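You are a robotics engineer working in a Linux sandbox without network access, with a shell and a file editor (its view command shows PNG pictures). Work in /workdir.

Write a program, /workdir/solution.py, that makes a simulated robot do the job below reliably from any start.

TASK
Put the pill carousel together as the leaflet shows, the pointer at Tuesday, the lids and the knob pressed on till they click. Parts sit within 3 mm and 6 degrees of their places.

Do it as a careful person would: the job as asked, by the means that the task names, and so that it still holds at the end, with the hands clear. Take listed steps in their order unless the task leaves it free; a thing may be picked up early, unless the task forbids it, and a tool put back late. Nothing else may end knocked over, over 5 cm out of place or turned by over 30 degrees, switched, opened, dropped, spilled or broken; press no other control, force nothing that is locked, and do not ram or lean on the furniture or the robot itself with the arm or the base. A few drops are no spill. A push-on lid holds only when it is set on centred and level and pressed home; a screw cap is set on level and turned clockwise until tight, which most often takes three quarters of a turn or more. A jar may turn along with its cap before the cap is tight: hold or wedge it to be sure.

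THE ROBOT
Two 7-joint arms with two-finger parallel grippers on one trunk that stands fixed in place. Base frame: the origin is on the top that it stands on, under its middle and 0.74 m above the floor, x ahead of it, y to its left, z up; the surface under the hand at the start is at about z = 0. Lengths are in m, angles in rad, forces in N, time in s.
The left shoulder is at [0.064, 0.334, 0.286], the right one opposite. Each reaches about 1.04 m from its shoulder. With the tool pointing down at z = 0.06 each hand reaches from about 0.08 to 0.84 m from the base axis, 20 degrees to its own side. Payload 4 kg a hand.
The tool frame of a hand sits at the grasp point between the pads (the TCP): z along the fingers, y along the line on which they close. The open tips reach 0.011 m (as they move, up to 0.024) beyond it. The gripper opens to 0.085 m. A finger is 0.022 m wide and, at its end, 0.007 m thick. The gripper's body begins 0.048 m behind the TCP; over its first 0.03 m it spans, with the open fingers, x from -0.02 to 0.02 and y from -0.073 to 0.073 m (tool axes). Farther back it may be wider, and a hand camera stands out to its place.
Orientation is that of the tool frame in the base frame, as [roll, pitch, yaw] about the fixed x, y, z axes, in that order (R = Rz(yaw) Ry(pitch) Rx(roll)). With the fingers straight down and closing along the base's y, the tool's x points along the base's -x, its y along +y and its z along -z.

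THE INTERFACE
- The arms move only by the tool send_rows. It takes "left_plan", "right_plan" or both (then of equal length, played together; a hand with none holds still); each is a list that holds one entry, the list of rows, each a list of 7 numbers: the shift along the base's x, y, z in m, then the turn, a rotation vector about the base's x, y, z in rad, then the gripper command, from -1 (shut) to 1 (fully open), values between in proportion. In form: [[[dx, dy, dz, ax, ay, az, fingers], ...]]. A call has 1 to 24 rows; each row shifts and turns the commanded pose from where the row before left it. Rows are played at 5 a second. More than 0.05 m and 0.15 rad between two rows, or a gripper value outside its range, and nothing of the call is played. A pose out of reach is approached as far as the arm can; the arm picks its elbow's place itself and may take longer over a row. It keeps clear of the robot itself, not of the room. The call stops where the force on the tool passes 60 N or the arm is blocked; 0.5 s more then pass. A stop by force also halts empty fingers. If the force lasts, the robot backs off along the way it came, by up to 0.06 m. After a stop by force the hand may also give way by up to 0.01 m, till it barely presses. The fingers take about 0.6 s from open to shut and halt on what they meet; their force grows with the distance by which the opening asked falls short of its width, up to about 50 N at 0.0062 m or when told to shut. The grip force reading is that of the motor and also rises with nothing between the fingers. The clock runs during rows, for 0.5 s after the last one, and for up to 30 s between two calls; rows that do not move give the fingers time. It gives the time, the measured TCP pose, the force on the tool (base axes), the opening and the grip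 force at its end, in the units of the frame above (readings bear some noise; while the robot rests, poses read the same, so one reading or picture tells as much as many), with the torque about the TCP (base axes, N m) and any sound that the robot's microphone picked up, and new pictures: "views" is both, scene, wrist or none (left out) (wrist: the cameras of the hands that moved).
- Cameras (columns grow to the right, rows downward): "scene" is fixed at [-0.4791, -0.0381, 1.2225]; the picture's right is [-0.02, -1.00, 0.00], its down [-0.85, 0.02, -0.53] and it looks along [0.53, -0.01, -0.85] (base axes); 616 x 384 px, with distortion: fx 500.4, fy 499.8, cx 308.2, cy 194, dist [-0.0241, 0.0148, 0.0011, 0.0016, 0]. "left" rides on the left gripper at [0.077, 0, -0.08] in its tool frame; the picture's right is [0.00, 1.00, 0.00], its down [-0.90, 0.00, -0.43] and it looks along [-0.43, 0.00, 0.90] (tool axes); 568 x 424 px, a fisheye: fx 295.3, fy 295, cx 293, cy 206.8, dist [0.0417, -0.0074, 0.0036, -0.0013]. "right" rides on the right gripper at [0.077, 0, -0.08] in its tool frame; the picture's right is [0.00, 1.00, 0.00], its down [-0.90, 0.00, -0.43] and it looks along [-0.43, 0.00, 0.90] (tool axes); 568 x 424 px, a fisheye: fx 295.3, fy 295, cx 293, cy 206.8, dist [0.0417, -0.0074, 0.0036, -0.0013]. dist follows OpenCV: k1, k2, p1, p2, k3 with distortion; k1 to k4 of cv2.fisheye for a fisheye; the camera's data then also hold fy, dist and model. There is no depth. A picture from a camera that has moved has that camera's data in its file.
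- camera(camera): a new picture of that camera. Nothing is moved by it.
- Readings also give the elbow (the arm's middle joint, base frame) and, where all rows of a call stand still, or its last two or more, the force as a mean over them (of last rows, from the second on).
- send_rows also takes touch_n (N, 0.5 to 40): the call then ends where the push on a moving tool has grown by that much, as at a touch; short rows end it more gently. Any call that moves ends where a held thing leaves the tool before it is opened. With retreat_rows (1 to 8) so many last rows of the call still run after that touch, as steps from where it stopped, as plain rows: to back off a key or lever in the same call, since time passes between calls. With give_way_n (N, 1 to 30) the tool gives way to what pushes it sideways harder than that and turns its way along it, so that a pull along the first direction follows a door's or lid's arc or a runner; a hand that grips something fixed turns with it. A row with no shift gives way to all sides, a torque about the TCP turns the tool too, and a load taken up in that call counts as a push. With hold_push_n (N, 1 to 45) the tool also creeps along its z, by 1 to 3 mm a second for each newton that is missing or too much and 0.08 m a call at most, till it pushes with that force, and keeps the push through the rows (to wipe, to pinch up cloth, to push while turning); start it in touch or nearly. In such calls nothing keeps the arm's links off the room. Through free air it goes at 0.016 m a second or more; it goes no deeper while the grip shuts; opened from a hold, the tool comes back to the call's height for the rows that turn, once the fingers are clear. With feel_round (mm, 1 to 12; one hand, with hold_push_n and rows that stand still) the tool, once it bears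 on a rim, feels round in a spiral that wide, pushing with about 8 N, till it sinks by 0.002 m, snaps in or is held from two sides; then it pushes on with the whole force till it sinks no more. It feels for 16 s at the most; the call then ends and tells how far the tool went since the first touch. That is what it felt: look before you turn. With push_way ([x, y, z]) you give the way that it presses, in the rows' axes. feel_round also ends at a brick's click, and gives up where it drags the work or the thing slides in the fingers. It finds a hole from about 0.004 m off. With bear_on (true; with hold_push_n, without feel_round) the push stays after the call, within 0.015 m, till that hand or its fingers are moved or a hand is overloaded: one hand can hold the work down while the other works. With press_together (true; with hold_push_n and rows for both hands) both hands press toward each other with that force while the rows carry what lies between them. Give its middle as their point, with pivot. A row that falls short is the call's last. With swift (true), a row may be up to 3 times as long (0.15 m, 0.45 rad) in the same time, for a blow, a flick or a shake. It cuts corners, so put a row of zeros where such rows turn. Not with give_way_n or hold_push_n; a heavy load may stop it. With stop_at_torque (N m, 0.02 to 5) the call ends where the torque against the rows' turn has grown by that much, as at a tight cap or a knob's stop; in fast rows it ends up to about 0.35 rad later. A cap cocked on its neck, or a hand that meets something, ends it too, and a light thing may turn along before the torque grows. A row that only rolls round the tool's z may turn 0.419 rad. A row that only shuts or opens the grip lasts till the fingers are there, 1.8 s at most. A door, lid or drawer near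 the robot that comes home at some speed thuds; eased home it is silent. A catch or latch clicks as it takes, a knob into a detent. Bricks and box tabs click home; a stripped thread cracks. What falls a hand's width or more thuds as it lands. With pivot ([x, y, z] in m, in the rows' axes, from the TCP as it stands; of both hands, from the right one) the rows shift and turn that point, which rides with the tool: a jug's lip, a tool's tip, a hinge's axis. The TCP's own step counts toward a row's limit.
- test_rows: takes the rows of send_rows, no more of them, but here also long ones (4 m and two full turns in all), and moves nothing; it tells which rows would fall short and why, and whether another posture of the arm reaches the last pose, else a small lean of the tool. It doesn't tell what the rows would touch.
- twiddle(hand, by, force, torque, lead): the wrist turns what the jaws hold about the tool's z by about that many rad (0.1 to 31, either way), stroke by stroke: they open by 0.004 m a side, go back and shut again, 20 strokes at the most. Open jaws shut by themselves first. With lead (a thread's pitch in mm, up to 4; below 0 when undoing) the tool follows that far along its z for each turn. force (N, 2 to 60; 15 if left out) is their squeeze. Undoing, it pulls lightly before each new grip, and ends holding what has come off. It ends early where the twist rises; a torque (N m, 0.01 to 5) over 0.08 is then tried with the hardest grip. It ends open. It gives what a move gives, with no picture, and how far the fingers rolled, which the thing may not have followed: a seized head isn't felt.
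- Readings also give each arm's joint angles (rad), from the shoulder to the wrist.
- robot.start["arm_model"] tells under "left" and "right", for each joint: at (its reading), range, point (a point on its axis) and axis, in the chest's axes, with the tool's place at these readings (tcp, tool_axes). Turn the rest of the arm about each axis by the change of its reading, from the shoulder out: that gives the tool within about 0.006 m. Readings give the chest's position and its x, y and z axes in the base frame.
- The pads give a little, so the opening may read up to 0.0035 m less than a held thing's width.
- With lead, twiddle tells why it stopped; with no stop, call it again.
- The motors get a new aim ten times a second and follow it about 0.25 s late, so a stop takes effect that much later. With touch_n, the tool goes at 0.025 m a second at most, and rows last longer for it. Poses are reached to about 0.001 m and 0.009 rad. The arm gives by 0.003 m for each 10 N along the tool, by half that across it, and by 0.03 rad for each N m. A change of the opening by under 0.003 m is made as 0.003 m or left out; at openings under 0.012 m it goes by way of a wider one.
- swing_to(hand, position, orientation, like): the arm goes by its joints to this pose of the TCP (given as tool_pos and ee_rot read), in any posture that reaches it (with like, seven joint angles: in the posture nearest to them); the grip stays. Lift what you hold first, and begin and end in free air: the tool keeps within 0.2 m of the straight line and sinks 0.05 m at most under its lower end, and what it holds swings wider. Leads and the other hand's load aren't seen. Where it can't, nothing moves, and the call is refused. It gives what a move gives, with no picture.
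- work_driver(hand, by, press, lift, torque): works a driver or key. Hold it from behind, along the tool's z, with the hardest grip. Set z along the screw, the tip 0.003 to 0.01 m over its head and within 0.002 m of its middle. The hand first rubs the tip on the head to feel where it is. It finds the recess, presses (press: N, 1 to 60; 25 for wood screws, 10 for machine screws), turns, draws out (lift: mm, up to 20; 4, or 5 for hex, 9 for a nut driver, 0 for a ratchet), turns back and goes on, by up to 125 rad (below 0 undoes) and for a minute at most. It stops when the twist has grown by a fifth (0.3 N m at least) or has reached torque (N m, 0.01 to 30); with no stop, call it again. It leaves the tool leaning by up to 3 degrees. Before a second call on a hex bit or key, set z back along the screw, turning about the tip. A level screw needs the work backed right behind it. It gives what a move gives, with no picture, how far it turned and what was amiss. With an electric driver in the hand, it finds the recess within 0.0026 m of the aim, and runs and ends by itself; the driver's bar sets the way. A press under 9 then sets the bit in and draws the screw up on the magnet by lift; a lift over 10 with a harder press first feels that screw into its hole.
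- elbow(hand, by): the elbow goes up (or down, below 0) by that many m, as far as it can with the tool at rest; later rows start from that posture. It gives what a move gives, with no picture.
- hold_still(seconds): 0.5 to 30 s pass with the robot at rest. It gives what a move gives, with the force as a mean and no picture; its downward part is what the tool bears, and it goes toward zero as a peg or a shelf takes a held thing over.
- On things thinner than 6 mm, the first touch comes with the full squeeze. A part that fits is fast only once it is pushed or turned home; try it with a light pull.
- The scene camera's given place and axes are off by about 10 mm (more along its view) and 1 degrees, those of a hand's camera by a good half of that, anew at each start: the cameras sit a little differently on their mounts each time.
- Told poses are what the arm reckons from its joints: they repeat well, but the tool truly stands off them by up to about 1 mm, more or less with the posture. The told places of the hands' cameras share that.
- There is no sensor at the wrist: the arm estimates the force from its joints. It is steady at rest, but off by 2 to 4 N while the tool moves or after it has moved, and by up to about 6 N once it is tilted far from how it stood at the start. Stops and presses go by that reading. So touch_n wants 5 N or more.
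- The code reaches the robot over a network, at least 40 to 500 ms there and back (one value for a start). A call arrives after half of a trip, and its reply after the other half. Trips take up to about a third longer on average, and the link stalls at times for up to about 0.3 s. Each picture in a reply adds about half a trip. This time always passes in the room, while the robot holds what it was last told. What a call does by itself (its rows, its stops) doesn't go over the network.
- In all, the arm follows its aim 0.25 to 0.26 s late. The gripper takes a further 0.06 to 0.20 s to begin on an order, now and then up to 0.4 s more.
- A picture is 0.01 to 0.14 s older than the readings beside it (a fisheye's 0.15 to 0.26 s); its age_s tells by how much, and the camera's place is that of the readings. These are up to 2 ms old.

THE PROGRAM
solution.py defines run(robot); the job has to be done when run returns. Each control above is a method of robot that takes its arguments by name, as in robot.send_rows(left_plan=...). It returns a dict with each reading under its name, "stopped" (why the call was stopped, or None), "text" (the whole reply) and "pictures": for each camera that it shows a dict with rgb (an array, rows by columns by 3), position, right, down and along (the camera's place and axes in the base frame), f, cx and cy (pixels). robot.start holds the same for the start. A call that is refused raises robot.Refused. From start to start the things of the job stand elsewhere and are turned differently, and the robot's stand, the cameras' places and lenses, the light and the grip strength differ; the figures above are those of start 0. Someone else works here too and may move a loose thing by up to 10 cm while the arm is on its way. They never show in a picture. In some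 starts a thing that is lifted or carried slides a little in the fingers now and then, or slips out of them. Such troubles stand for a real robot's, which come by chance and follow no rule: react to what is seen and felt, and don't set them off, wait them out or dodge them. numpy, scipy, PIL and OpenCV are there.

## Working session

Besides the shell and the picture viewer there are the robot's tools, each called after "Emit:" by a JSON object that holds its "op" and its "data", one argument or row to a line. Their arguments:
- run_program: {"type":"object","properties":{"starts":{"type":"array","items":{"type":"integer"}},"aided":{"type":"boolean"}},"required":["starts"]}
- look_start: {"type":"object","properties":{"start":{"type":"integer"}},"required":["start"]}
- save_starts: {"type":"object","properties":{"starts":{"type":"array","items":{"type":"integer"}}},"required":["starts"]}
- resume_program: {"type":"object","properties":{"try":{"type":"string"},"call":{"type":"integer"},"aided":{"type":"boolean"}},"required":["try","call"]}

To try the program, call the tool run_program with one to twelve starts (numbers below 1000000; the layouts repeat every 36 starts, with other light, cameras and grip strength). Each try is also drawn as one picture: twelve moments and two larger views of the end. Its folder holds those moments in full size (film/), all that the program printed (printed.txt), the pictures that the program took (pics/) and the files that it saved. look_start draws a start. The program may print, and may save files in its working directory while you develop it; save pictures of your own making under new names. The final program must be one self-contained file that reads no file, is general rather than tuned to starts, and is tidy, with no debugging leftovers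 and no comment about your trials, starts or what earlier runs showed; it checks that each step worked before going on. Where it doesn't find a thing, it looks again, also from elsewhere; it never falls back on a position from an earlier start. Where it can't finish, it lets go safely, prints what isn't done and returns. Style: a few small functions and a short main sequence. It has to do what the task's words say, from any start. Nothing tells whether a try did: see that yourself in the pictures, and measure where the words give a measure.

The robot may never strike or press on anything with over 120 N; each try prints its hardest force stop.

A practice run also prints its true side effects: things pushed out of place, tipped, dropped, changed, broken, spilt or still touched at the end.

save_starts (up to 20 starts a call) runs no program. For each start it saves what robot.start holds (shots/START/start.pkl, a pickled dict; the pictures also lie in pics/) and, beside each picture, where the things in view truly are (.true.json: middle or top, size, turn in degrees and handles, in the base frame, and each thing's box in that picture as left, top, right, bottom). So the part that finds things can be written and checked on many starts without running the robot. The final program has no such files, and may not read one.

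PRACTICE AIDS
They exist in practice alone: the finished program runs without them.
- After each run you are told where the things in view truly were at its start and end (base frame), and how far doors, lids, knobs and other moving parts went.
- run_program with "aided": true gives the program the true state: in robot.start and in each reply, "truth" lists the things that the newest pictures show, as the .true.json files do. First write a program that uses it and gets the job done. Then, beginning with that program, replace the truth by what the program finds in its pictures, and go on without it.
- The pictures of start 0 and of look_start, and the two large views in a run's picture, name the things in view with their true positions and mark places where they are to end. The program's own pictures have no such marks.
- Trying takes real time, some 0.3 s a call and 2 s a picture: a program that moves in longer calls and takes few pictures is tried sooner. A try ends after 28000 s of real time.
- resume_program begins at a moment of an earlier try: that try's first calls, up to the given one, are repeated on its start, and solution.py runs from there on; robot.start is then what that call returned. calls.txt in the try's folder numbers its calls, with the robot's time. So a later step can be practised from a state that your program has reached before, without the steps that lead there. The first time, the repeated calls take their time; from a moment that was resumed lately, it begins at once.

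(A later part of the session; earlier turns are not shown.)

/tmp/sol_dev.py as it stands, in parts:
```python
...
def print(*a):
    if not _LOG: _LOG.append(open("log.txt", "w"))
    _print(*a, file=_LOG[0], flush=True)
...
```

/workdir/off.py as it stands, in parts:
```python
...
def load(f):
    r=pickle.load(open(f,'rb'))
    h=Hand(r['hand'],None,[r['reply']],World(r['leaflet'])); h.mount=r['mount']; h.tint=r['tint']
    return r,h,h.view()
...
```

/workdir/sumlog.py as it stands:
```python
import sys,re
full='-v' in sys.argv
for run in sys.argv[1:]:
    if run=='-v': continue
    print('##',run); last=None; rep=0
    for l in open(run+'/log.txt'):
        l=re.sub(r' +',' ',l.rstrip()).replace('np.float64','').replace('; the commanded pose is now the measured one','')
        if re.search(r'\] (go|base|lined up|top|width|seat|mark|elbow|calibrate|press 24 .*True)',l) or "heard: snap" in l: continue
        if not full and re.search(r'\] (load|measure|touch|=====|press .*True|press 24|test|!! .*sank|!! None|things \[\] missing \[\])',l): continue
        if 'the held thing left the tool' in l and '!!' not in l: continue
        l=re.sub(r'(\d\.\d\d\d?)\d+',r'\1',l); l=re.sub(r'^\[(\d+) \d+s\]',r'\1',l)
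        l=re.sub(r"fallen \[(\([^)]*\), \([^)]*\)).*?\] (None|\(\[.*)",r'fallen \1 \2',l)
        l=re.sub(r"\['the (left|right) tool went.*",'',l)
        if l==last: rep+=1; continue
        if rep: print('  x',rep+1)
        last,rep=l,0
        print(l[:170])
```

Emit:
{"op": "run_program", "data": {
  "starts": [20,21,22,23,24,25,26,27],
  "aided": true
}}

```text
start 20: the program ran to its end; ended at 941 s after 559 calls; force stops 0; side effects: none; picture: runs/017_start20/film.png
truly, at the start (base frame, m): carousel base middle [0.286, 0.164, 0.04], turned -10.0 degrees; red pill pot middle [0.559, 0.479, 0.021], turned -119.0 degrees; orange pill pot middle [0.122, 0.446, 0.021], turned 112.0 degrees; yellow pill pot middle [0.201, 0.364, 0.021], turned 132.0 degrees; green pill pot middle [0.356, 0.378, 0.021], turned -132.0 degrees; blue pill pot middle [0.458, 0.518, 0.021], turned 129.0 degrees; purple pill pot middle [0.379, 0.448, 0.021], turned -9.0 degrees; pink pill pot middle [0.285, 0.398, 0.021], turned 88.0 degrees; grey column middle [0.435, 0.347, 0.023], turned -52.0 degrees; black pointer middle [0.497, -0.3, 0.005], turned -44.0 degrees; red lid middle [0.256, -0.183, 0.006], turned 1.0 degrees; orange lid middle [0.445, -0.01, 0.006], turned 27.0 degrees; yellow lid middle [0.287, -0.072, 0.006], turned -80.0 degrees; green lid middle [0.425, -0.188, 0.006], turned 161.0 degrees; blue lid middle [0.088, -0.044, 0.006], turned -93.0 degrees; purple lid middle [0.366, -0.072, 0.006], turned -71.0 degrees
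truly, at the end (base frame, m): carousel base middle [0.286, 0.164, 0.04], turned -9.0 degrees; red pill pot middle [0.352, 0.168, 0.037], turned -164.0 degrees; orange pill pot middle [0.33, 0.115, 0.037], turned 30.0 degrees; yellow pill pot middle [0.275, 0.098, 0.037], turned 103.0 degrees; green pill pot middle [0.229, 0.132, 0.037], turned -160.0 degrees; blue pill pot middle [0.225, 0.189, 0.037], turned 35.0 degrees; purple pill pot middle [0.269, 0.227, 0.037], turned -69.0 degrees; pink pill pot middle [0.325, 0.218, 0.037], turned 43.0 degrees; grey column middle [0.286, 0.164, 0.039], turned -90.0 degrees; black pointer middle [0.284, 0.148, 0.066], turned -9.0 degrees; red lid middle [0.352, 0.168, 0.056], turned 16.0 degrees; orange lid middle [0.33, 0.115, 0.056], turned 102.0 degrees; yellow lid middle [0.275, 0.097, 0.057], turned -65.0 degrees; green lid middle [0.229, 0.132, 0.056], turned -158.0 degrees; blue lid middle [0.225, 0.189, 0.056], turned -108.0 degrees; purple lid middle [0.269, 0.227, 0.056], turned 20.0 degrees
real 1010 cpu 30

start 21: the program ran to its end; ended at 113 s after 885 calls; force stops 0; side effects: none; picture: runs/017_start21/film.png
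truly, at the start (base frame, m): carousel base middle [0.3, 0.02, 0.04], turned -90.0 degrees; red pill pot middle [0.2, 0.197, 0.021], turned -20.0 degrees; orange pill pot middle [0.458, -0.017, 0.021], turned 49.0 degrees; yellow pill pot middle [0.423, 0.456, 0.021], turned -177.0 degrees; green pill pot middle [0.149, 0.279, 0.021], turned 83.0 degrees; blue pill pot middle [0.267, 0.297, 0.021], turned -149.0 degrees; purple pill pot middle [0.318, 0.213, 0.021], turned 155.0 degrees; pink pill pot middle [0.223, 0.407, 0.021], turned -176.0 degrees; grey column middle [0.409, 0.3, 0.023], turned -141.0 degrees; black pointer middle [0.512, -0.235, 0.005], turned -113.0 degrees; red lid middle [0.041, -0.204, 0.006], turned 127.0 degrees; orange lid middle [0.276, -0.225, 0.006], turned -68.0 degrees; yellow lid middle [0.31, -0.146, 0.006], turned 40.0 degrees; green lid middle [0.399, -0.335, 0.006], turned -177.0 degrees; blue lid middle [0.158, -0.192, 0.006], turned -156.0 degrees; purple lid middle [0.404, -0.224, 0.006], turned -52.0 degrees
truly, at the end (base frame, m): carousel base middle [0.3, 0.02, 0.04], turned -90.0 degrees; red pill pot middle [0.2, 0.197, 0.021], turned -20.0 degrees; orange pill pot middle [0.458, -0.017, 0.021], turned 49.0 degrees; yellow pill pot middle [0.423, 0.456, 0.021], turned -177.0 degrees; green pill pot middle [0.149, 0.279, 0.021], turned 83.0 degrees; blue pill pot middle [0.267, 0.297, 0.021], turned -149.0 degrees; purple pill pot middle [0.318, 0.213, 0.021], turned 155.0 degrees; pink pill pot middle [0.223, 0.407, 0.021], turned -176.0 degrees; grey column middle [0.409, 0.3, 0.023], turned -141.0 degrees; black pointer middle [0.512, -0.235, 0.005], turned -113.0 degrees; red lid middle [0.041, -0.204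, 0.006], turned 127.0 degrees; orange lid middle [0.276, -0.225, 0.006], turned -68.0 degrees; yellow lid middle [0.31, -0.146, 0.006], turned 40.0 degrees; green lid middle [0.399, -0.335, 0.006], turned -177.0 degrees; blue lid middle [0.158, -0.192, 0.006], turned -156.0 degrees; purple lid middle [0.404, -0.224, 0.006], turned -52.0 degrees
real 180 cpu 6

start 22: the program ran to its end; ended at 763 s after 476 calls; force stops 0; side effects: none; picture: runs/017_start22/film.png
truly, at the start (base frame, m): carousel base middle [0.3, -0.08, 0.04], turned -90.0 degrees; red pill pot middle [0.445, 0.27, 0.021], turned -42.0 degrees; orange pill pot middle [0.489, 0.187, 0.021], turned -96.0 degrees; yellow pill pot middle [0.119, 0.091, 0.021], turned 171.0 degrees; green pill pot middle [0.272, 0.192, 0.021], turned 42.0 degrees; blue pill pot middle [0.447, -0.021, 0.021], turned -143.0 degrees; purple pill pot middle [0.15, -0.036, 0.021], turned -61.0 degrees; pink pill pot middle [0.293, 0.399, 0.021], turned -79.0 degrees; grey column middle [0.417, 0.115, 0.023], turned -7.0 degrees; black pointer middle [0.474, -0.445, 0.005], turned 96.0 degrees; red lid middle [0.23, -0.353, 0.006], turned -93.0 degrees; orange lid middle [0.438, -0.256, 0.006], turned -107.0 degrees; yellow lid middle [0.309, -0.277, 0.006], turned -49.0 degrees; green lid middle [0.294, -0.439, 0.006], turned -171.0 degrees; blue lid middle [0.113, -0.202, 0.006], turned 34.0 degrees; purple lid middle [0.363, -0.395, 0.006], turned -20.0 degrees
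truly, at the end (base frame, m): carousel base middle [0.3, -0.08, 0.04], turned -90.0 degrees; red pill pot middle [0.315, -0.144, 0.037], turned -101.0 degrees; orange pill pot middle [0.259, -0.131, 0.037], turned -139.0 degrees; yellow pill pot middle [0.234, -0.08, 0.037], turned 111.0 degrees; green pill pot middle [0.259, -0.028, 0.037], turned 28.0 degrees; blue pill pot middle [0.314, -0.016, 0.037], turned -174.0 degrees; purple pill pot middle [0.359, -0.052, 0.037], turned -31.0 degrees; pink pill pot middle [0.359, -0.109, 0.037], turned 86.0 degrees; grey column middle [0.3, -0.08, 0.039], turned -7.0 degrees; black pointer middle [0.284, -0.08, 0.067], turned -90.0 degrees; red lid middle [0.315, -0.144, 0.056], turned -62.0 degrees; orange lid middle [0.259, -0.131, 0.056], turned -47.0 degrees; yellow lid middle [0.234, -0.08, 0.056], turned -18.0 degrees; green lid middle [0.259, -0.028, 0.056], turned -141.0 degrees; blue lid middle [0.314, -0.016, 0.056], turned 168.0 degrees; purple lid middle [0.359, -0.052, 0.056], turned 72.0 degrees
real 859 cpu 15

start 23: the program ran to its end; ended at 820 s after 552 calls; force stops 0; side effects: none; picture: runs/017_start23/film.png
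truly, at the start (base frame, m): carousel base middle [0.19, 0.051, 0.04], turned 0.0 degrees; red pill pot middle [0.348, 0.427, 0.021], turned -98.0 degrees; orange pill pot middle [0.418, 0.331, 0.021], turned 5.0 degrees; yellow pill pot middle [0.53, 0.434, 0.021], turned -132.0 degrees; green pill pot middle [0.232, 0.285, 0.021], turned 75.0 degrees; blue pill pot middle [0.444, 0.23, 0.021], turned 26.0 degrees; purple pill pot middle [0.423, 0.432, 0.021], turned 144.0 degrees; pink pill pot middle [0.189, 0.388, 0.021], turned -89.0 degrees; grey column middle [0.241, 0.212, 0.023], turned 98.0 degrees; black pointer middle [0.493, -0.303, 0.005], turned -143.0 degrees; red lid middle [0.13, -0.218, 0.006], turned 14.0 degrees; orange lid middle [0.42, -0.241, 0.006], turned -88.0 degrees; yellow lid middle [0.348, -0.164, 0.006], turned -137.0 degrees; green lid middle [0.376, -0.359, 0.006], turned -42.0 degrees; blue lid middle [0.141, -0.106, 0.006], turned 150.0 degrees; purple lid middle [0.221, -0.237, 0.006], turned -110.0 degrees
truly, at the end (base frame, m): carousel base middle [0.19, 0.051, 0.04], turned 0.0 degrees; red pill pot middle [0.255, 0.066, 0.037], turned 97.0 degrees; orange pill pot middle [0.242, 0.009, 0.037], turned -70.0 degrees; yellow pill pot middle [0.19, -0.016, 0.037], turned 154.0 degrees; green pill pot middle [0.138, 0.009, 0.037], turned 91.0 degrees; blue pill pot middle [0.125, 0.065, 0.037], turned -3.0 degrees; purple pill pot middle [0.162, 0.11, 0.037], turned 149.0 degrees; pink pill pot middle [0.218, 0.11, 0.037], turned -134.0 degrees; grey column middle [0.189, 0.051, 0.039], turned 107.0 degrees; black pointer middle [0.189, 0.035, 0.066], turned -1.0 degrees; red lid middle [0.255, 0.066, 0.056], turned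 29.0 degrees; orange lid middle [0.242, 0.009, 0.056], turned -103.0 degrees; yellow lid middle [0.19, -0.017, 0.056], turned -76.0 degrees; green lid middle [0.138, 0.009, 0.056], turned -31.0 degrees; blue lid middle [0.125, 0.065, 0.056], turned 45.0 degrees; purple lid middle [0.162, 0.11, 0.056], turned -95.0 degrees
real 894 cpu 34

start 24: the program ran to its end; ended at 510 s after 412 calls; force stops 0; side effects: none; picture: runs/017_start24/film.png
truly, at the start (base frame, m): carousel base middle [0.187, 0.135, 0.04], turned 7.0 degrees; red pill pot middle [0.361, 0.071, 0.021], turned 49.0 degrees; orange pill pot middle [0.432, 0.073, 0.021], turned 114.0 degrees; yellow pill pot middle [0.404, 0.571, 0.021], turned 60.0 degrees; green pill pot middle [0.331, 0.345, 0.021], turned -125.0 degrees; blue pill pot middle [0.245, 0.304, 0.021], turned 96.0 degrees; purple pill pot middle [0.408, 0.416, 0.021], turned -27.0 degrees; pink pill pot middle [0.452, 0.215, 0.021], turned 143.0 degrees; grey column middle [0.412, 0.356, 0.023], turned 61.0 degrees; black pointer middle [0.484, -0.272, 0.005], turned -74.0 degrees; red lid middle [0.306, -0.136, 0.006], turned -88.0 degrees; orange lid middle [0.446, -0.012, 0.006], turned -22.0 degrees; yellow lid middle [0.37, -0.034, 0.006], turned -126.0 degrees; green lid middle [0.362, -0.229, 0.006], turned 113.0 degrees; blue lid middle [0.096, -0.04, 0.006], turned 151.0 degrees; purple lid middle [0.433, -0.122, 0.006], turned 117.0 degrees
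truly, at the end (base frame, m): carousel base middle [0.14, 0.179, 0.04], turned 8.0 degrees; red pill pot middle [0.361, 0.071, 0.021], turned 49.0 degrees; orange pill pot middle [0.432, 0.073, 0.021], turned 114.0 degrees; yellow pill pot middle [0.404, 0.571, 0.021], turned 60.0 degrees; green pill pot middle [0.331, 0.345, 0.021], turned -125.0 degrees; blue pill pot middle [0.245, 0.304, 0.021], turned 96.0 degrees; purple pill pot middle [0.408, 0.416, 0.021], turned -27.0 degrees; pink pill pot middle [0.452, 0.215, 0.021], turned 143.0 degrees; grey column middle [0.33, 0.239, 0.023], turned -8.0 degrees; black pointer middle [0.484, -0.272, 0.005], turned -74.0 degrees; red lid middle [0.306, -0.136, 0.006], turned -88.0 degrees; orange lid middle [0.446, -0.012, 0.006], turned -22.0 degrees; yellow lid middle [0.37, -0.034, 0.006], turned -126.0 degrees; green lid middle [0.362, -0.229, 0.006], turned 113.0 degrees; blue lid middle [0.096, -0.04, 0.006], turned 151.0 degrees; purple lid middle [0.433, -0.122, 0.006], turned 117.0 degrees
real 561 cpu 19

start 25: the program ran to its end; ended at 1041 s after 751 calls; force stops 0; side effects: none; picture: runs/017_start25/film.png
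truly, at the start (base frame, m): carousel base middle [0.332, 0.014, 0.04], turned 7.0 degrees; red pill pot middle [0.434, 0.273, 0.021], turned -25.0 degrees; orange pill pot middle [0.27, 0.247, 0.021], turned 84.0 degrees; yellow pill pot middle [0.255, 0.475, 0.021], turned -4.0 degrees; green pill pot middle [0.439, 0.456, 0.021], turned 121.0 degrees; blue pill pot middle [0.047, 0.14, 0.021], turned -61.0 degrees; purple pill pot middle [0.135, 0.15, 0.021], turned -150.0 degrees; pink pill pot middle [0.195, 0.362, 0.021], turned 74.0 degrees; grey column middle [0.456, 0.179, 0.023], turned -130.0 degrees; black pointer middle [0.452, -0.276, 0.005], turned 63.0 degrees; red lid middle [0.155, -0.229, 0.006], turned 112.0 degrees; orange lid middle [0.454, -0.154, 0.006], turned -28.0 degrees; yellow lid middle [0.325, -0.17, 0.006], turned -88.0 degrees; green lid middle [0.26, -0.301, 0.006], turned 86.0 degrees; blue lid middle [0.225, -0.156, 0.006], turned -2.0 degrees; purple lid middle [0.36, -0.268, 0.006], turned 36.0 degrees
truly, at the end (base frame, m): carousel base middle [0.332, 0.013, 0.04], turned 6.0 degrees; red pill pot middle [0.394, 0.035, 0.037], turned -55.0 degrees; orange pill pot middle [0.388, -0.022, 0.037], turned 84.0 degrees; yellow pill pot middle [0.34, -0.053, 0.037], turned -155.0 degrees; green pill pot middle [0.286, -0.033, 0.037], turned 60.0 degrees; blue pill pot middle [0.267, 0.021, 0.037], turned -45.0 degrees; purple pill pot middle [0.297, 0.07, 0.037], turned -165.0 degrees; pink pill pot middle [0.354, 0.076, 0.037], turned 60.0 degrees; grey column middle [0.332, 0.014, 0.039], turned -140.0 degrees; black pointer middle [0.334, -0.002, 0.067], turned -174.0 degrees; red lid middle [0.394, 0.035, 0.056],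 turned 128.0 degrees; orange lid middle [0.388, -0.022, 0.056], turned -13.0 degrees; yellow lid middle [0.34, -0.053, 0.057], turned -133.0 degrees; green lid middle [0.286, -0.033, 0.056], turned 177.0 degrees; blue lid middle [0.267, 0.021, 0.056], turned 14.0 degrees; purple lid middle [0.297, 0.07, 0.056], turned 80.0 degrees
real 1166 cpu 41

start 26: the program ran to its end; ended at 839 s after 559 calls; force stops 0; side effects: none; picture: runs/017_start26/film.png
truly, at the start (base frame, m): carousel base middle [0.266, -0.01, 0.04], turned 94.0 degrees; red pill pot middle [0.377, 0.314, 0.021], turned -165.0 degrees; orange pill pot middle [0.153, 0.373, 0.021], turned -160.0 degrees; yellow pill pot middle [0.251, 0.162, 0.021], turned -122.0 degrees; green pill pot middle [0.244, 0.256, 0.021], turned 132.0 degrees; blue pill pot middle [0.493, 0.368, 0.021], turned -67.0 degrees; purple pill pot middle [0.422, 0.245, 0.021], turned -108.0 degrees; pink pill pot middle [0.39, 0.409, 0.021], turned -173.0 degrees; grey column middle [0.156, 0.226, 0.023], turned 60.0 degrees; black pointer middle [0.452, -0.335, 0.005], turned 161.0 degrees; red lid middle [0.175, -0.195, 0.006], turned -77.0 degrees; orange lid middle [0.35, -0.186, 0.006], turned -104.0 degrees; yellow lid middle [0.245, -0.193, 0.006], turned -81.0 degrees; green lid middle [0.384, -0.354, 0.006], turned 89.0 degrees; blue lid middle [0.072, -0.214, 0.006], turned -22.0 degrees; purple lid middle [0.331, -0.29, 0.006], turned 0.0 degrees
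truly, at the end (base frame, m): carousel base middle [0.266, -0.01, 0.04], turned 93.0 degrees; red pill pot middle [0.248, 0.053, 0.037], turned 135.0 degrees; orange pill pot middle [0.305, 0.044, 0.037], turned 125.0 degrees; yellow pill pot middle [0.332, -0.006, 0.037], turned -106.0 degrees; green pill pot middle [0.31, -0.059, 0.037], turned 90.0 degrees; blue pill pot middle [0.255, -0.074, 0.037], turned -172.0 degrees; purple pill pot middle [0.208, -0.042, 0.037], turned -138.0 degrees; pink pill pot middle [0.205, 0.015, 0.037], turned 112.0 degrees; grey column middle [0.266, -0.01, 0.039], turned 37.0 degrees; black pointer middle [0.282, -0.009, 0.067], turned 94.0 degrees; red lid middle [0.248, 0.053, 0.056], turned -62.0 degrees; orange lid middle [0.305, 0.044, 0.056], turned -1.0 degrees; yellow lid middle [0.332, -0.006, 0.056], turned -37.0 degrees; green lid middle [0.31, -0.059, 0.056], turned 119.0 degrees; blue lid middle [0.255, -0.074, 0.056], turned -68.0 degrees; purple lid middle [0.208, -0.042, 0.056], turned 15.0 degrees
real 937 cpu 35

start 27: the program ran to its end; ended at 707 s after 477 calls; force stops 0; side effects: none; picture: runs/017_start27/film.png
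truly, at the start (base frame, m): carousel base middle [0.285, 0.016, 0.04], turned -100.0 degrees; red pill pot middle [0.411, 0.243, 0.021], turned 115.0 degrees; orange pill pot middle [0.466, -0.018, 0.021], turned -65.0 degrees; yellow pill pot middle [0.21, 0.368, 0.021], turned 173.0 degrees; green pill pot middle [0.329, 0.411, 0.021], turned 83.0 degrees; blue pill pot middle [0.188, 0.213, 0.021], turned -108.0 degrees; purple pill pot middle [0.268, 0.193, 0.021], turned -156.0 degrees; pink pill pot middle [0.491, 0.301, 0.021], turned 152.0 degrees; grey column middle [0.134, 0.315, 0.023], turned -92.0 degrees; black pointer middle [0.45, -0.215, 0.005], turned -78.0 degrees; red lid middle [0.269, -0.239, 0.006], turned -102.0 degrees; orange lid middle [0.464, -0.1, 0.006], turned 72.0 degrees; yellow lid middle [0.275, -0.168, 0.006], turned -61.0 degrees; green lid middle [0.454, -0.322, 0.006], turned 150.0 degrees; blue lid middle [0.09, -0.198, 0.006], turned -103.0 degrees; purple lid middle [0.355, -0.206, 0.006], turned -84.0 degrees
truly, at the end (base frame, m): carousel base middle [0.285, 0.016, 0.04], turned -100.0 degrees; red pill pot middle [0.289, -0.05, 0.037], turned 41.0 degrees; orange pill pot middle [0.235, -0.028, 0.037], turned 25.0 degrees; green pill pot middle [0.253, 0.075, 0.037], turned 22.0 degrees; blue pill pot middle [0.31, 0.077, 0.037], turned -137.0 degrees; purple pill pot middle [0.349, 0.035, 0.037], turned 129.0 degrees; pink pill pot middle [0.339, -0.022, 0.037], turned 92.0 degrees; grey column middle [0.285, 0.016, 0.039], turned -68.0 degrees; black pointer middle [0.269, 0.018, 0.066], turned -98.0 degrees; red lid middle [0.289, -0.05, 0.056], turned -102.0 degrees; orange lid middle [0.235, -0.028,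 0.056], turned 132.0 degrees; yellow lid middle [0.219, 0.028, 0.056], turned 28.0 degrees; green lid middle [0.253, 0.075, 0.056], turned -105.0 degrees; blue lid middle [0.31, 0.077, 0.056], turned -133.0 degrees; purple lid middle [0.349, 0.035, 0.056], turned -54.0 degrees; pink lid middle [0.339, -0.022, 0.056], turned -168.0 degrees
real 802 cpu 16
```

```bash
cd /workdir && python3 sumlog.py -v runs/017_start21 | head -30; grep -c "" runs/017_start21/log.txt; tail -5 runs/017_start21/log.txt | cut -c1-300; python3 sumlog.py runs/017_start24 | head -70
```

```text
## runs/017_start21
0 twist -0.4
10 test left hand would fall short: row 2, 3 (row 2: joint 1 at its end (1 is at the shoulder); short by 0.04 m and 0.10 rad; another posture of the arm reaches the last 
11 test left hand would fall short: row 2, 3 (row 2: joint 1 at its end (1 is at the shoulder); short by 0.03 m and 0.10 rad; another posture of the arm reaches the last 
12 test left hand would fall short: row 2, 3, 4 (row 2: joint 1 at its end (1 is at the shoulder); short by 0.00 m and 0.03 rad; another posture of the arm reaches the la
13 test left hand would fall short: row 2, 3 (row 2: joint 1 at its end (1 is at the shoulder); short by 0.02 m and 0.03 rad; another posture of the arm reaches the last 
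14 test left hand would fall short: row 2 (row 2: joint 1 at its end (1 is at the shoulder); short by 0.04 m and 0.10 rad; another posture of the arm reaches the last pos
15 test left hand would fall short: row 2, 3 (row 2: joint 1 at its end (1 is at the shoulder); short by 0.01 m and 0.05 rad; another posture of the arm reaches the last 
16 test left hand would fall short: row 2, 3 (row 2: joint 1 at its end (1 is at the shoulder); short by 0.02 m and 0.10 rad; another posture of the arm reaches the last 
17 test left hand would fall short: row 2, 3, 4 (row 2: joint 1 at its end (1 is at the shoulder); short by 0.00 m and 0.01 rad; another posture of the arm reaches the la
18 test left hand would fall short: row 2, 3, 4, 5 (row 2: joint 1 at its end (1 is at the shoulder); short by 0.01 m and 0.03 rad; another posture of the arm reaches the
19 test left hand would fall short: row 2, 3, 4, 5 (row 2: joint 1 at its end (1 is at the shoulder); short by 0.00 m and 0.05 rad; another posture of the arm reaches the
20 test left hand would fall short: row 3, 4, 5, 6 (row 3: joint 1 at its end (1 is at the shoulder); short by 0.01 m and 0.10 rad; another posture of the arm reaches the
21 test left hand would fall short: row 1, 2 (row 1: joint 1 at its end (1 is at the shoulder); short by 0.00 m and 0.01 rad; another posture of the arm reaches the last 
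22 test left hand would fall short: row 2, 3 (row 2: joint 1 at its end (1 is at the shoulder); short by 0.01 m and 0.05 rad; another posture of the arm reaches the last 
23 test left hand would fall short: row 2, 3 (row 2: joint 1 at its end (1 is at the shoulder); short by 0.01 m and 0.03 rad; another posture of the arm reaches the last 
24 test left hand would fall short: row 2, 3 (row 2: joint 1 at its end (1 is at the shoulder); short by 0.01 m and 0.03 rad; another posture of the arm reaches the last 
25 test left hand would fall short: row 3, 4 (row 3: joint 1 at its end (1 is at the shoulder); short by 0.01 m and 0.10 rad; another posture of the arm reaches the last 
26 test left hand would fall short: row 2, 3, 4, 5 (row 2: joint 1 at its end (1 is at the shoulder); short by 0.00 m and 0.05 rad; another posture of the arm reaches the
27 test left hand would fall short: row 3, 4, 5, 6 (row 3: joint 1 at its end (1 is at the shoulder); short by 0.01 m and 0.08 rad; another posture of the arm reaches the
28 test left hand would fall short: row 2, 3 (row 2: joint 1 at its end (1 is at the shoulder); short by 0.02 m and 0.10 rad; another posture of the arm reaches the last 
29 test left hand would fall short: row 3, 4 (row 3: joint 1 at its end (1 is at the shoulder); short by 0.02 m and 0.12 rad; another posture of the arm reaches the last 
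30 test left hand would fall short: row 3, 4, 5, 6, 7 (row 3: joint 1 at its end (1 is at the shoulder); short by 0.01 m and 0.10 rad; another posture of the arm reaches 
31 test left hand would fall short: row 3, 4, 5, 6, 7 (row 3: joint 1 at its end (1 is at the shoulder); short by 0.01 m and 0.10 rad; another posture of the arm reaches 
32 test left hand would fall short: row 3, 4, 5, 6, 7, 8 (row 3: joint 1 at its end (1 is at the shoulder); short by 0.00 m and 0.05 rad; another posture of the arm reach
33 test left hand would fall short: row 2, 3 (row 2: joint 1 at its end (1 is at the shoulder); short by 0.00 m and 0.03 rad; another posture of the arm reaches the last 
34 test left hand would fall short: row 3, 4 (row 3: joint 1 at its end (1 is at the shoulder); short by 0.01 m and 0.07 rad; another posture of the arm reaches the last 
35 test left hand would fall short: row 1, 2 (row 1: joint 1 at its end (1 is at the shoulder); short by 0.00 m and 0.01 rad; another posture of the arm reaches the last 
36 test left hand would fall short: row 2, 3 (row 2: joint 1 at its end (1 is at the shoulder); short by 0.00 m and 0.01 rad; another posture of the arm reaches the last 
37 test left hand would fall short: row 4, 5 (row 4: joint 1 at its end (1 is at the shoulder); short by 0.01 m and 0.05 rad; another posture of the arm reaches the last 
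867
[880 101s] test left hand would fall short: row 1, 2, 3, 5, 6, 7, 8 (row 1: joint 1 at its end (1 is at the shoulder); short by 0.037 m and 0.017 rad; another posture of the arm reaches the last pose)
[881 101s] test left hand would fall short: row 1, 2, 3, 4, 5, 6, 7 (row 1: joint 1 at its end (1 is at the shoulder); short by 0.023 m and 0.105 rad; another posture of the arm reaches the last pose)
[882 101s] test left hand would fall short: row 1, 3, 6, 7, 8 (row 1: joint 1 at its end (1 is at the shoulder); short by 0.017 m and 0.122 rad; another posture of the arm reaches the last pose)
[883 101s] test left hand would fall short: row 1, 4, 8, 9, 10, 11 (row 1: joint 1 at its end (1 is at the shoulder); short by 0.037 m and 0.035 rad; another posture of the arm reaches the last pose)
Stopped: the base cannot be measured. Not fitted: grey column, green pot, yellow pot, orange pot, red pot, pink pot, purple pot, blue pot, green lid, yellow lid, orange lid, red lid, pink lid, purple lid, blue lid, black pointer, white knob.
## runs/017_start24
0 twist 0.15
Stopped: the grey column could not be fitted. Not fitted: grey column, green pot, yellow pot, orange pot, red pot, pink pot, purple pot, blue pot, green lid, yellow lid, Traceback (most recent call last):
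  File "/workdir/sumlog.py", line 17, in <module>
    print(l[:170])
    ~~~~~^^^^^^^^^
BrokenPipeError: [Errno 32] Broken pipe
```

```bash
cd /workdir && grep -v "\] test" runs/017_start21/log.txt | cut -c1-200 | head -40; head -12 runs/017_start21/calls.txt; python3 - <<'EOF'
import pickle,glob
for f in sorted(glob.glob('runs/017_start21/view*.pkl')):
    r=pickle.load(open(f,'rb')); h=r['hand']; R=r['reply']
    print(f[-9:],R[h+'_tool_pos'],R[h+'_ee_rot'],R[h+'_joint angles'],R[h+'_elbow'])
print([ (j['range']) for j in pickle.load(open('shots/21/start.pkl','rb'))['arm_model']['left']['joints']] if 0 else pickle.load(open('shots/21/start.pkl','rb'))['arm_model']['left'])
EOF
echo; grep -v "\] test" runs/017_start24/log.txt | sed 's/  */ /g' | cut -c1-200 | head -90
```

```text
[0 0s] twist -0.4
[1 2s] elbow -0.0751 -0.0463 0.2838
[5 9s] elbow 0.1983 0.076 0.4639
[6 9s] go left 0.1666 [0.3571 0.0453 0.2964 3.4034 0.2   ] 0.3491
[8 13s] base [ 0.2963  0.0184 -0.0082  3.1437] 0.9551
[9 14s] elbow 0.1253 0.1253 0.5071
[48 14s] go left 3.3226 [0.3509 0.033  0.19   4.1888 0.    ] 0.2965
[51 21s] elbow 0.2464 0.2464 0.4021
[95 21s] go left 2.6491 [0.266  0.0359 0.235  4.1888 0.    ] 0.235
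[98 28s] elbow 0.2034 0.2034 0.4934
[107 28s] go left 1.633 [0.2764 0.0599 0.175  6.0214 0.    ] 0.2351
[110 34s] elbow 0.18 0.18 0.5018
[276 34s] go left 3.7091 [0.2417 0.033  0.3    0.5236 0.    ] 0.3
[279 50s] elbow 0.0901 0.0901 0.5222
[429 50s] go left 3.1339 [0.2397 0.0184 0.3    0.7854 0.    ] 0.3006
[432 65s] elbow 0.1344 0.1344 0.5133
[605 65s] go left 4.9099 [0.2563 0.0584 0.3    0.     0.    ] 0.3006
[608 83s] elbow 0.2271 0.0402 0.5345
[758 83s] go left 3.1339 [0.2397 0.0184 0.3    0.7854 0.    ] 0.3
[761 101s] elbow 0.1238 0.1238 0.5164
Stopped: the base cannot be measured. Not fitted: grey column, green pot, yellow pot, orange pot, red pot, pink pot, purple pot, blue pot, green lid, yellow lid, orange lid, red lid, pink lid, purple 
1 1.8 s elbow
2 1.9 s test_rows
3 5.2 s send_rows
4 6.9 s send_rows
5 8.7 s elbow
6 8.8 s test_rows
7 11.2 s send_rows
8 12.9 s send_rows
9 14.0 s elbow
10 14.1 s test_rows
11 14.1 s test_rows
12 14.2 s test_rows
0000l.pkl [0.3962, 0.2334, 0.349] [-3.141, 0.002, -3.138] [2.295, -0.578, 1.363, 1.655, 0.565, 1.611, 2.194] [0.216, 0.4909, 0.6421]
0000r.pkl [0.4407, -0.1325, 0.301] [-3.14, 0.002, 3.142] [0.005, 0.375, -0.679, 1.503, 0.241, 1.347, 2.436] [0.2109, -0.3362, 0.6788]
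0008l.pkl [0.3571, 0.0448, 0.296] [-3.14, -0.199, -2.881] [3.063, -0.522, 2.049, 1.515, 0.274, 1.442, 1.868] [0.2651, 0.332, 0.6528]
0050l.pkl [0.3513, 0.0344, 0.1907] [3.14, -0.009, -2.096] [3.06, -0.929, 1.578, 1.82, 0.939, 1.41, 0.412] [0.3932, 0.345, 0.5431]
0097l.pkl [0.2693, 0.0351, 0.2351] [-3.133, -0.003, -2.089] [3.06, -0.634, 1.595, 1.906, 0.67, 1.279, 0.415] [0.3041, 0.3381, 0.6291]
0109l.pkl [0.275, 0.0609, 0.1743] [3.133, 0.007, -0.269] [3.06, -0.583, 1.812, 2.059, 0.66, 1.031, -1.311] [0.287, 0.3351, 0.64]
0278l.pkl [0.2413, 0.0327, 0.3006] [3.14, -0.004, 0.529] [3.046, -0.271, 1.805, 1.789, 0.278, 1.299, -1.836] [0.1671, 0.3271, 0.6929]
0431l.pkl [0.2408, 0.0208, 0.3006] [3.134, 0.009, 0.782] [3.058, -0.393, 1.674, 1.768, 0.398, 1.337, -2.25] [0.2159, 0.3309, 0.677]
0607l.pkl [0.2552, 0.0564, 0.2995] [-3.131, -0.01, 0.004] [2.981, -0.674, 1.321, 1.819, 0.658, 1.539, -1.763] [0.3158, 0.3609, 0.619]
0760l.pkl [0.2415, 0.0194, 0.3017] [3.131, 0.014, 0.786] [3.061, -0.365, 1.712, 1.765, 0.368, 1.321, -2.215] [0.205, 0.3289, 0.681]
{'at': [2.29581, -0.57735, 1.36345, 1.65405, 0.56479, 1.61146, 2.19475], 'range': [[-3.05433, 3.05433], [-2.19911, 2.19911], [-3.05433, 3.05433], [0.03491, 2.53073], [-3.05433, 3.05433], [-2.04204, 2.04204], [-3.05433, 3.05433]], 'point': [[0.06, 0.33, -0.1283], [0.064, 0.3264, 0.0], [0.1449, 0.4081, 0.1763], [0.2166, 0.491, 0.356], [0.3343, 0.3193, 0.3682], [0.3962, 0.2335, 0.3727], [0.3963, 0.2332, 0.2053]], 'axis': [[0.0, 0.0, -1.0], [0.7485, -0.6631, 0.0], [0.3619, 0.4085, 0.838], [0.6979, 0.4772, -0.534], [0.5858, -0.8093, 0.0423], [0.8101, 0.5864, 0.0008], [0.0016, -0.0009, -1.0]], 'slides': [False, False, False, False, False, False, False], 'tcp': [0.3965, 0.2331, 0.0632], 'tool_axes': [[-1.0, -0.0026, -0.0016], [-0.0026, 1.0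, -0.0009], [0.0016, -0.0009, -1.0]]}

[0 0s] twist 0.15
[3 7s] elbow 0.2028 0.0742 0.3985
[12 7s] go left 0.3681 [0.2409 0.03 0.2964 0. 0.2 ] 0.3486
[15 16s] base [ 0.1908 0.1417 -0.009 4.8344] 0.9319
[16 16s] go left 1.6382 [0.1361 0.127 0.19 1.0472 0. ] 0.296
[19 20s] go left 1.1154 [0.1817 0.1079 0.125 6.0214 0. ] 0.19
[22 25s] go left 2.4279 [0.1893 0.1885 0.175 4.1888 0. ] 0.175
[25 30s] go left 7.8755 [0.124 0.144 0.19 6.0214 0. ] 0.19
[28 35s] go left 8.5619 [0.1986 0.1946 0.19 4.1888 0. ] 0.1903
[30 40s] calibrate left [ 0.0001 0.0017 -0.007 0.0106 -0.0154 0.002 0.1393 0.1783 4.8611] 0.9325 ([0.14, 0.179, 0.04], [0.0, 0.081], 8.0, 0)
[31 40s] go left 0.1837 [0.3782 0.4018 0.2964 5.4978 0.2 ] 0.2964
[34 44s] go left 0.2009 [0.2218 0.2418 0.2964 3.927 0.2 ] 0.2964
[36 49s] base [ 0.1393 0.1783 -0.0018 4.8605] 0.8766
[37 51s] elbow 0.1032 0.0674 0.3965
[40 54s] go right 1.7326 [0.1882 0.15 0.19 3.4034 0. ] 0.31
[44 61s] go right 2.0577 [0.1743 0.1783 0.125 1.5708 0. ] 0.1907
[47 66s] go right 1.5885 [0.0939 0.1698 0.125 1.0472 0. ] 0.125
[50 70s] elbow 0.0627 0.0384 0.5562
[51 70s] go right 1.6526 [0.1039 0.157 0.19 5.4978 0. ] 0.19
[53 75s] calibrate right [-0.0012 -0.0015 0.0091 0.0022 -0.0071 -0.0012 0.1392 0.1795 4.8563] 0.9048 ([0.14, 0.179, 0.04], [0.0, 0.081], 8.0, 0)
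[54 77s] elbow 0.1061 0.0614 0.5225
[55 77s] go right 0.1617 [ 0.4353 -0.2429 0.2964 4.4506 0.2 ] 0.2964
[58 84s] elbow 0.0884 0.0662 0.4107
[59 84s] go right 0.1771 [ 0.1088 -0.1405 0.2964 5.7596 0.2 ] 0.2965
[62 89s] go right 0.126 [0.2488 0.0595 0.2964 5.7596 0.2 ] 0.2964
[67 96s] go left 0.3486 [0.1429 0.5153 0.2964 6.0214 0.2 ] 0.3105
[70 102s] elbow 0.1983 0.0672 0.5629
[71 102s] go left 0.1747 [0.4582 0.5418 0.2964 5.4978 0.2 ] 0.2964
[73 107s] things [] missing []
[73 107s] ===== column grey
[74 107s] go left 0.756 [0.3992 0.378 0.1119 5.236 0.3 ] 0.2965
[76 112s] measure [0.4117 0.3567 0. ] [-0.0002 -0.0001 -0. ] 0.8404 ([0.412, 0.356, 0.023], [0.0, 0.046], 61.0, 0)
[79 116s] width 0.0231 0.02 18.5 [ 0.2893 -0.1129 -0.1678]
[82 119s] go left 0.4109 [0.3322 0.2438 0.1029 4.1888 0.305 ] 0.143
[88 127s] go left 0.7137 [0.3428 0.2614 0.1119 4.1888 0.3 ] 0.1119
[90 129s] measure [ 0.3301 0.2394 -0. ] [-0.0002 -0.0001 -0. ] 0.8617 ([0.33, 0.239, 0.023], [0.0, 0.046], 0.0, 0)
[93 133s] width 0.0231 0.02 19.3 [-0.1657 0.6526 -0.1678]
[96 136s] go left 0.2439 [0.3326 0.2445 0.1029 4.1888 0.3 ] 0.1433
[102 143s] go left 0.7114 [0.3433 0.2616 0.1119 4.1888 0.3 ] 0.1119
[104 146s] measure [ 0.3307 0.2396 -0. ] [-0.0004 0. -0. ] 0.8723 ([0.33, 0.239, 0.023], [0.0, 0.046], -1.0, 0)
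[107 150s] width 0.0229 0.02 19.4 [-0.1395 0.1872 0.1322]
[110 152s] go left 0.2443 [0.3324 0.2441 0.1032 4.1888 0.3 ] 0.1434
[116 160s] go left 0.7101 [0.3436 0.262 0.1119 4.1888 0.3 ] 0.1124
[118 162s] measure [ 0.3309 0.24 -0. ] [-0. -0.0001 -0. ] 0.8936 ([0.33, 0.24, 0.023], [0.0, 0.046], -2.0, 0)
[121 166s] width 0.0229 0.02 19.2 [ 0.6131 -0.5288 0.1322]
[124 169s] go left 0.2412 [0.3323 0.2439 0.1032 4.1888 0.295 ] 0.1432
[130 175s] go left 0.7106 [0.3432 0.262 0.1119 4.1888 0.3 ] 0.1124
[132 178s] measure [0.3306 0.2401 0. ] [-0.0002 -0.0002 -0. ] 0.8276 ([0.33, 0.24, 0.023], [0.0, 0.046], -3.0, 0)
[135 182s] width 0.0229 0.02 19.0 [ 0.3451 0.1408 -0.1678]
[138 185s] go left 0.2428 [0.3325 0.2443 0.1029 4.1888 0.297 ] 0.1433
[144 192s] go left 0.7099 [0.3429 0.2623 0.1119 4.1888 0.3 ] 0.1123
[146 195s] measure [0.3303 0.2403 0. ] [-0.0002 -0.0001 0. ] 0.9362 ([0.33, 0.24, 0.023], [0.0, 0.046], -3.0, 0)
[149 199s] width 0.0229 0.02 19.3 [-0.2083 0.0079 0.0322]
[152 201s] go left 0.2443 [0.3323 0.244 0.1031 4.1888 0.299 ] 0.1437
[158 208s] go left 0.7101 [0.3421 0.2625 0.1119 4.1888 0.3 ] 0.1127
[160 210s] measure [0.3294 0.2405 0. ] [ 0.0004 -0.0001 0. ] 0.9574 ([0.329, 0.24, 0.023], [0.0, 0.046], -4.0, 0)
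[163 215s] width 0.0229 0.02 19.0 [ 0.2035 -0.0049 0.1322]
[166 217s] go left 0.2395 [0.3324 0.2441 0.1032 4.1888 0.291 ] 0.1428
[172 226s] elbow 0.0633 0.0185 0.4553
[173 226s] go left 0.7117 [0.343 0.2617 0.1119 4.1888 0.3 ] 0.1121
[175 228s] measure [ 0.3304 0.2398 -0. ] [-0.0002 -0.0002 -0. ] 0.8793 ([0.33, 0.239, 0.023], [0.0, 0.046], -5.0, 0)
[178 233s] width 0.0225 0.02 19.5 [0.4207 0.3947 0.0322]
[181 236s] go left 0.2429 [0.3326 0.2445 0.1031 4.1888 0.297 ] 0.1437
[187 243s] go left 0.7117 [0.343 0.2619 0.1119 4.1888 0.3 ] 0.1121
[189 245s] measure [ 0.3303 0.2399 -0. ] [0.0002 0.0002 0. ] 0.8085 ([0.33, 0.24, 0.023], [0.0, 0.046], -5.0, 0)
[192 250s] width 0.0225 0.02 18.5 [-0.4943 0.7013 0.4322]
[195 252s] go left 0.2452 [0.3325 0.2443 0.1036 4.1888 0.302 ] 0.1431
[201 259s] go left 0.7117 [0.3439 0.2618 0.1119 4.1888 0.3 ] 0.113
[203 261s] measure [0.3312 0.2398 0. ] [0.0002 0.0002 0. ] 0.8621 ([0.331, 0.24, 0.023], [0.0, 0.046], -6.0, 0)
[206 266s] width 0.0225 0.02 19.9 [-0.713 0.4894 0.1322]
[209 268s] go left 0.2431 [0.3324 0.2441 0.1032 4.1888 0.298 ] 0.1429
[215 276s] go left 0.7104 [0.3428 0.2623 0.1119 4.1888 0.3 ] 0.1123
[217 278s] measure [ 0.3301 0.2404 -0. ] [ 0.0004 -0.0001 -0. ] 0.9138 ([0.33, 0.24, 0.023], [0.0, 0.046], -7.0, 0)
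[220 283s] width 0.0221 0.02 19.6 [-0.0127 -0.1839 0.2322]
[223 285s] go left 0.2477 [0.3322 0.2439 0.1033 4.1888 0.304 ] 0.144
[229 292s] go left 0.7123 [0.3429 0.2622 0.1119 4.1888 0.3 ] 0.1126
[231 294s] measure [0.3302 0.2402 0. ] [-0.0001 0.0001 0. ] 0.8617 ([0.33, 0.24, 0.023], [0.0, 0.046], -7.0, 0)
[234 299s] width 0.0221 0.02 19.8 [-0.0688 -0.6711 0.4322]
[237 302s] go left 0.2446 [0.332 0.2435 0.1035 4.1888 0.3 ] 0.1436
[243 309s] go left 0.7118 [0.3428 0.2622 0.1119 4.1888 0.3 ] 0.1126
[245 311s] measure [ 0.3301 0.2402 -0. ] [-0.0002 -0.0001 0. ] 0.8298 ([0.329, 0.239, 0.023], [0.0, 0.046], -7.0, 0)
[248 316s] width 0.0221 0.02 19.8 [ 0.1268 0.5468 -0.1678]
[251 318s] go left 0.2471 [0.3326 0.2445 0.103 4.1888 0.305 ] 0.1432
[257 325s] go left 0.7142 [0.3424 0.2619 0.1119 4.1888 0.3 ] 0.1127
[259 328s] measure [0.3297 0.24 0. ] [ 0.0004 0.0007 -0. ] 0.8879 ([0.33, 0.24, 0.023], [0.0, 0.046], -8.0, 0)
[262 332s] width 0.0221 0.02 19.7 [ 0.776 -0.3576 0.6322]
[265 334s] go left 0.2472 [0.3324 0.2441 0.1037 4.1888 0.305 ] 0.1432
[271 341s] go left 0.7127 [0.3428 0.2622 0.1119 4.1888 0.3 ] 0.1122
[273 344s] measure [0.3301 0.2402 0. ] [ 0.0001 -0.0001 -0. ] 0.8707 ([0.33, 0.24, 0.023], [0.0, 0.046], -8.0, 0)
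[276 348s] width 0.0221 0.02 19.6 [ 0.0707 0.0891 -0.3678]
```

```bash
cd /workdir && python3 - <<'EOF'
import pickle,glob,numpy as np
np.set_printoptions(precision=2,suppress=True,linewidth=200)
for s in range(36):
    R=pickle.load(open(f'shots/{s}/start.pkl','rb'))
    o=[]
    for h in ('left','right'):
        j=np.array(R[h+'_joint angles']); o.append(f"{j[[0,1,2,4]]} z{R[h+'_tool_pos'][2]:.2f}"+(' **' if abs(j[2])>1.2 or abs(j[0])>2 else '   '))
    print(s,*o)
for run in sorted(glob.glob('runs/01[2-7]*')):
    J={'left':[],'right':[]}
    for f in sorted(glob.glob(run+'/view*.pkl'))[2:]:
        r=pickle.load(open(f,'rb')); J[r['hand']].append(r['reply'][r['hand']+'_joint angles'])
    print(run[5:],*[np.abs(J[h]).max(0)[[0,2,4]] if J[h] else None for h in J])
EOF
```

```text
0 [0.77 0.62 0.   0.  ] z0.37    [ 0.3   0.31  0.93 -0.25] z0.34   
1 [-0.33  0.48 -0.86  0.37] z0.28    [ 0.36  0.18 -0.35  0.07] z0.34   
2 [-0.57  0.46 -1.05  0.41] z0.28    [-0.16  0.33 -0.78  0.23] z0.31   
3 [-0.04  0.24 -0.55  0.13] z0.33    [-0.39  0.58 -1.07  0.51] z0.27   
4 [-1.03  0.57 -1.59  0.57] z0.33 ** [ 0.67  0.31 -0.1   0.03] z0.29   
5 [ 0.39  0.24 -0.38  0.09] z0.33    [-0.44  0.53 -1.02  0.46] z0.27   
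6 [ 0.4   0.41 -0.31  0.12] z0.37    [-0.51  0.53 -1.17  0.48] z0.33   
7 [-0.01  0.26 -0.56  0.14] z0.34    [-0.52  0.58 -1.2   0.54] z0.29 **
8 [ 0.33  0.39 -0.36  0.14] z0.34    [-0.58  0.57 -1.24  0.55] z0.29 **
9 [-0.81  0.62 -1.39  0.62] z0.26 ** [ 0.26  0.4  -0.44  0.17] z0.31   
10 [ 0.44  0.22 -0.31  0.07] z0.36    [ 0.79  0.36  1.22 -0.35] z0.30 **
11 [-0.74  0.6  -1.36  0.6 ] z0.27 ** [-0.17  0.31 -0.79  0.23] z0.32   
12 [ 0.64  0.18  0.97 -0.15] z0.36    [ 0.66  0.28 -0.11  0.03] z0.33   
13 [-0.76  0.53 -1.22  0.49] z0.33 ** [ 0.27  0.41 -0.43  0.17] z0.30   
14 [-0.67  0.57 -1.64  0.57] z0.36 ** [ 0.47  0.21 -0.27  0.06] z0.34   
15 [-0.02  0.3  -0.54  0.17] z0.26    [-0.05  0.34 -0.7   0.22] z0.31   
16 [-0.64  0.44 -1.15  0.4 ] z0.34    [-0.13  0.33 -0.77  0.23] z0.32   
17 [-0.14  0.27  0.57 -0.14] z0.33    [ 0.84  0.42 -0.    0.  ] z0.27   
18 [ 0.02  0.43 -0.73  0.29] z0.29    [ 0.53  0.45  1.06 -0.4 ] z0.28   
19 [ 0.53  0.38  1.08 -0.33] z0.36    [ 0.17  0.63 -0.56  0.32] z0.27   
20 [ 0.38  0.31  0.67 -0.2 ] z0.30    [ 0.81  0.38 -0.    0.  ] z0.28   
21 [ 2.29 -0.58  1.36  0.56] z0.35 ** [ 0.01  0.38 -0.68  0.24] z0.30   
22 [ 0.56  0.47 -0.16  0.07] z0.37    [ 0.51  0.43  1.05 -0.39] z0.26   
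23 [-0.29  0.39 -0.72  0.26] z0.31    [ 0.48  0.21 -0.25  0.05] z0.36   
24 [ 1.84 -0.58  1.31  0.56] z0.35 ** [ 0.82  0.39 -0.    0.  ] z0.29   
25 [-0.38  0.39 -0.83  0.29] z0.33    [ 0.37  0.18 -0.35  0.06] z0.36   
26 [ 0.32  0.15 -0.37  0.06] z0.37    [-0.62  0.35 -1.29  0.34] z0.35 **
27 [-0.15  0.18 -0.57  0.1 ] z0.33    [ 0.39  0.2  -0.34  0.06] z0.36   
28 [ 2.25 -0.6   1.37  0.59] z0.31 ** [-0.1   0.35 -0.71  0.24] z0.27   
29 [-0.24  0.19 -0.66  0.12] z0.32    [ 0.06  0.31 -0.57  0.17] z0.35   
30 [-0.67  0.48 -1.14  0.45] z0.27    [ 0.7   0.33 -0.08  0.03] z0.28   
31 [ 0.15  0.26  0.56 -0.15] z0.28    [ 0.75  0.29  0.01 -0.  ] z0.35   
32 [-0.19  0.49 -0.73  0.33] z0.27    [-0.07  0.33 -0.71  0.22] z0.32   
33 [-0.93  0.56 -1.5   0.56] z0.31 ** [ 0.74  0.36 -0.06  0.02] z0.27   
34 [ 0.76  0.42  1.35 -0.42] z0.30 ** [ 0.51  0.23 -0.24  0.05] z0.34   
35 [-0.63  0.52 -1.19  0.49] z0.28    [-0.14  0.36 -0.78  0.27] z0.27   
012_start0 [1.95 0.71 0.59] None
012_start3 [3.06 2.33 0.92] [1.96 1.04 1.12]
012_start4 [1.31 0.89 0.43] [1.62 0.85 0.49]
012_start6 [1.65 0.87 1.04] [1.62 1.11 0.96]
013_start0 [2.13 0.77 0.59] [1.68 1.06 0.77]
013_start6 [2.68 2.74 1.12] [1.75 0.96 2.49]
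013_start8 [1.59 0.89 1.03] [1.92 0.98 1.04]
013_start9 [1.4  0.91 1.06] [1.51 0.76 0.97]
014_start0 None None
015_start0 [1.67 0.34 0.86] [0.41 0.38 0.24]
016_start10 [2.04 0.77 1.06] [1.5  0.93 0.5 ]
016_start12 [1.36 0.78 0.44] [1.81 0.81 0.42]
016_start13 [1.46 0.74 0.47] [1.68 0.83 0.64]
016_start15 [1.28 0.84 0.53] [1.49 0.82 0.59]
016_start16 [1.8  0.83 0.93] [1.66 0.83 1.1 ]
016_start17 [1.83 1.31 1.06] [1.59 0.72 0.73]
016_start18 [1.64 0.89 0.79] [1.19 0.68 0.44]
016_start19 [1.4  0.84 0.58] [1.74 0.97 0.59]
017_start20 [1.28 0.65 0.72] [1.58 0.65 0.47]
017_start21 [3.06 2.05 0.94] None
017_start22 [1.7  0.83 0.84] [1.22 0.86 0.4 ]
017_start23 [1.55 0.93 0.92] [1.89 1.07 1.18]
017_start24 [3.07 1.77 0.53] [1.96 0.93 0.46]
017_start25 [1.77 0.88 0.9 ] [1.56 0.83 0.76]
017_start26 [2.07 0.96 1.05] [1.69 0.99 1.  ]
017_start27 [1.51 0.98 0.54] [1.71 0.93 0.55]
```

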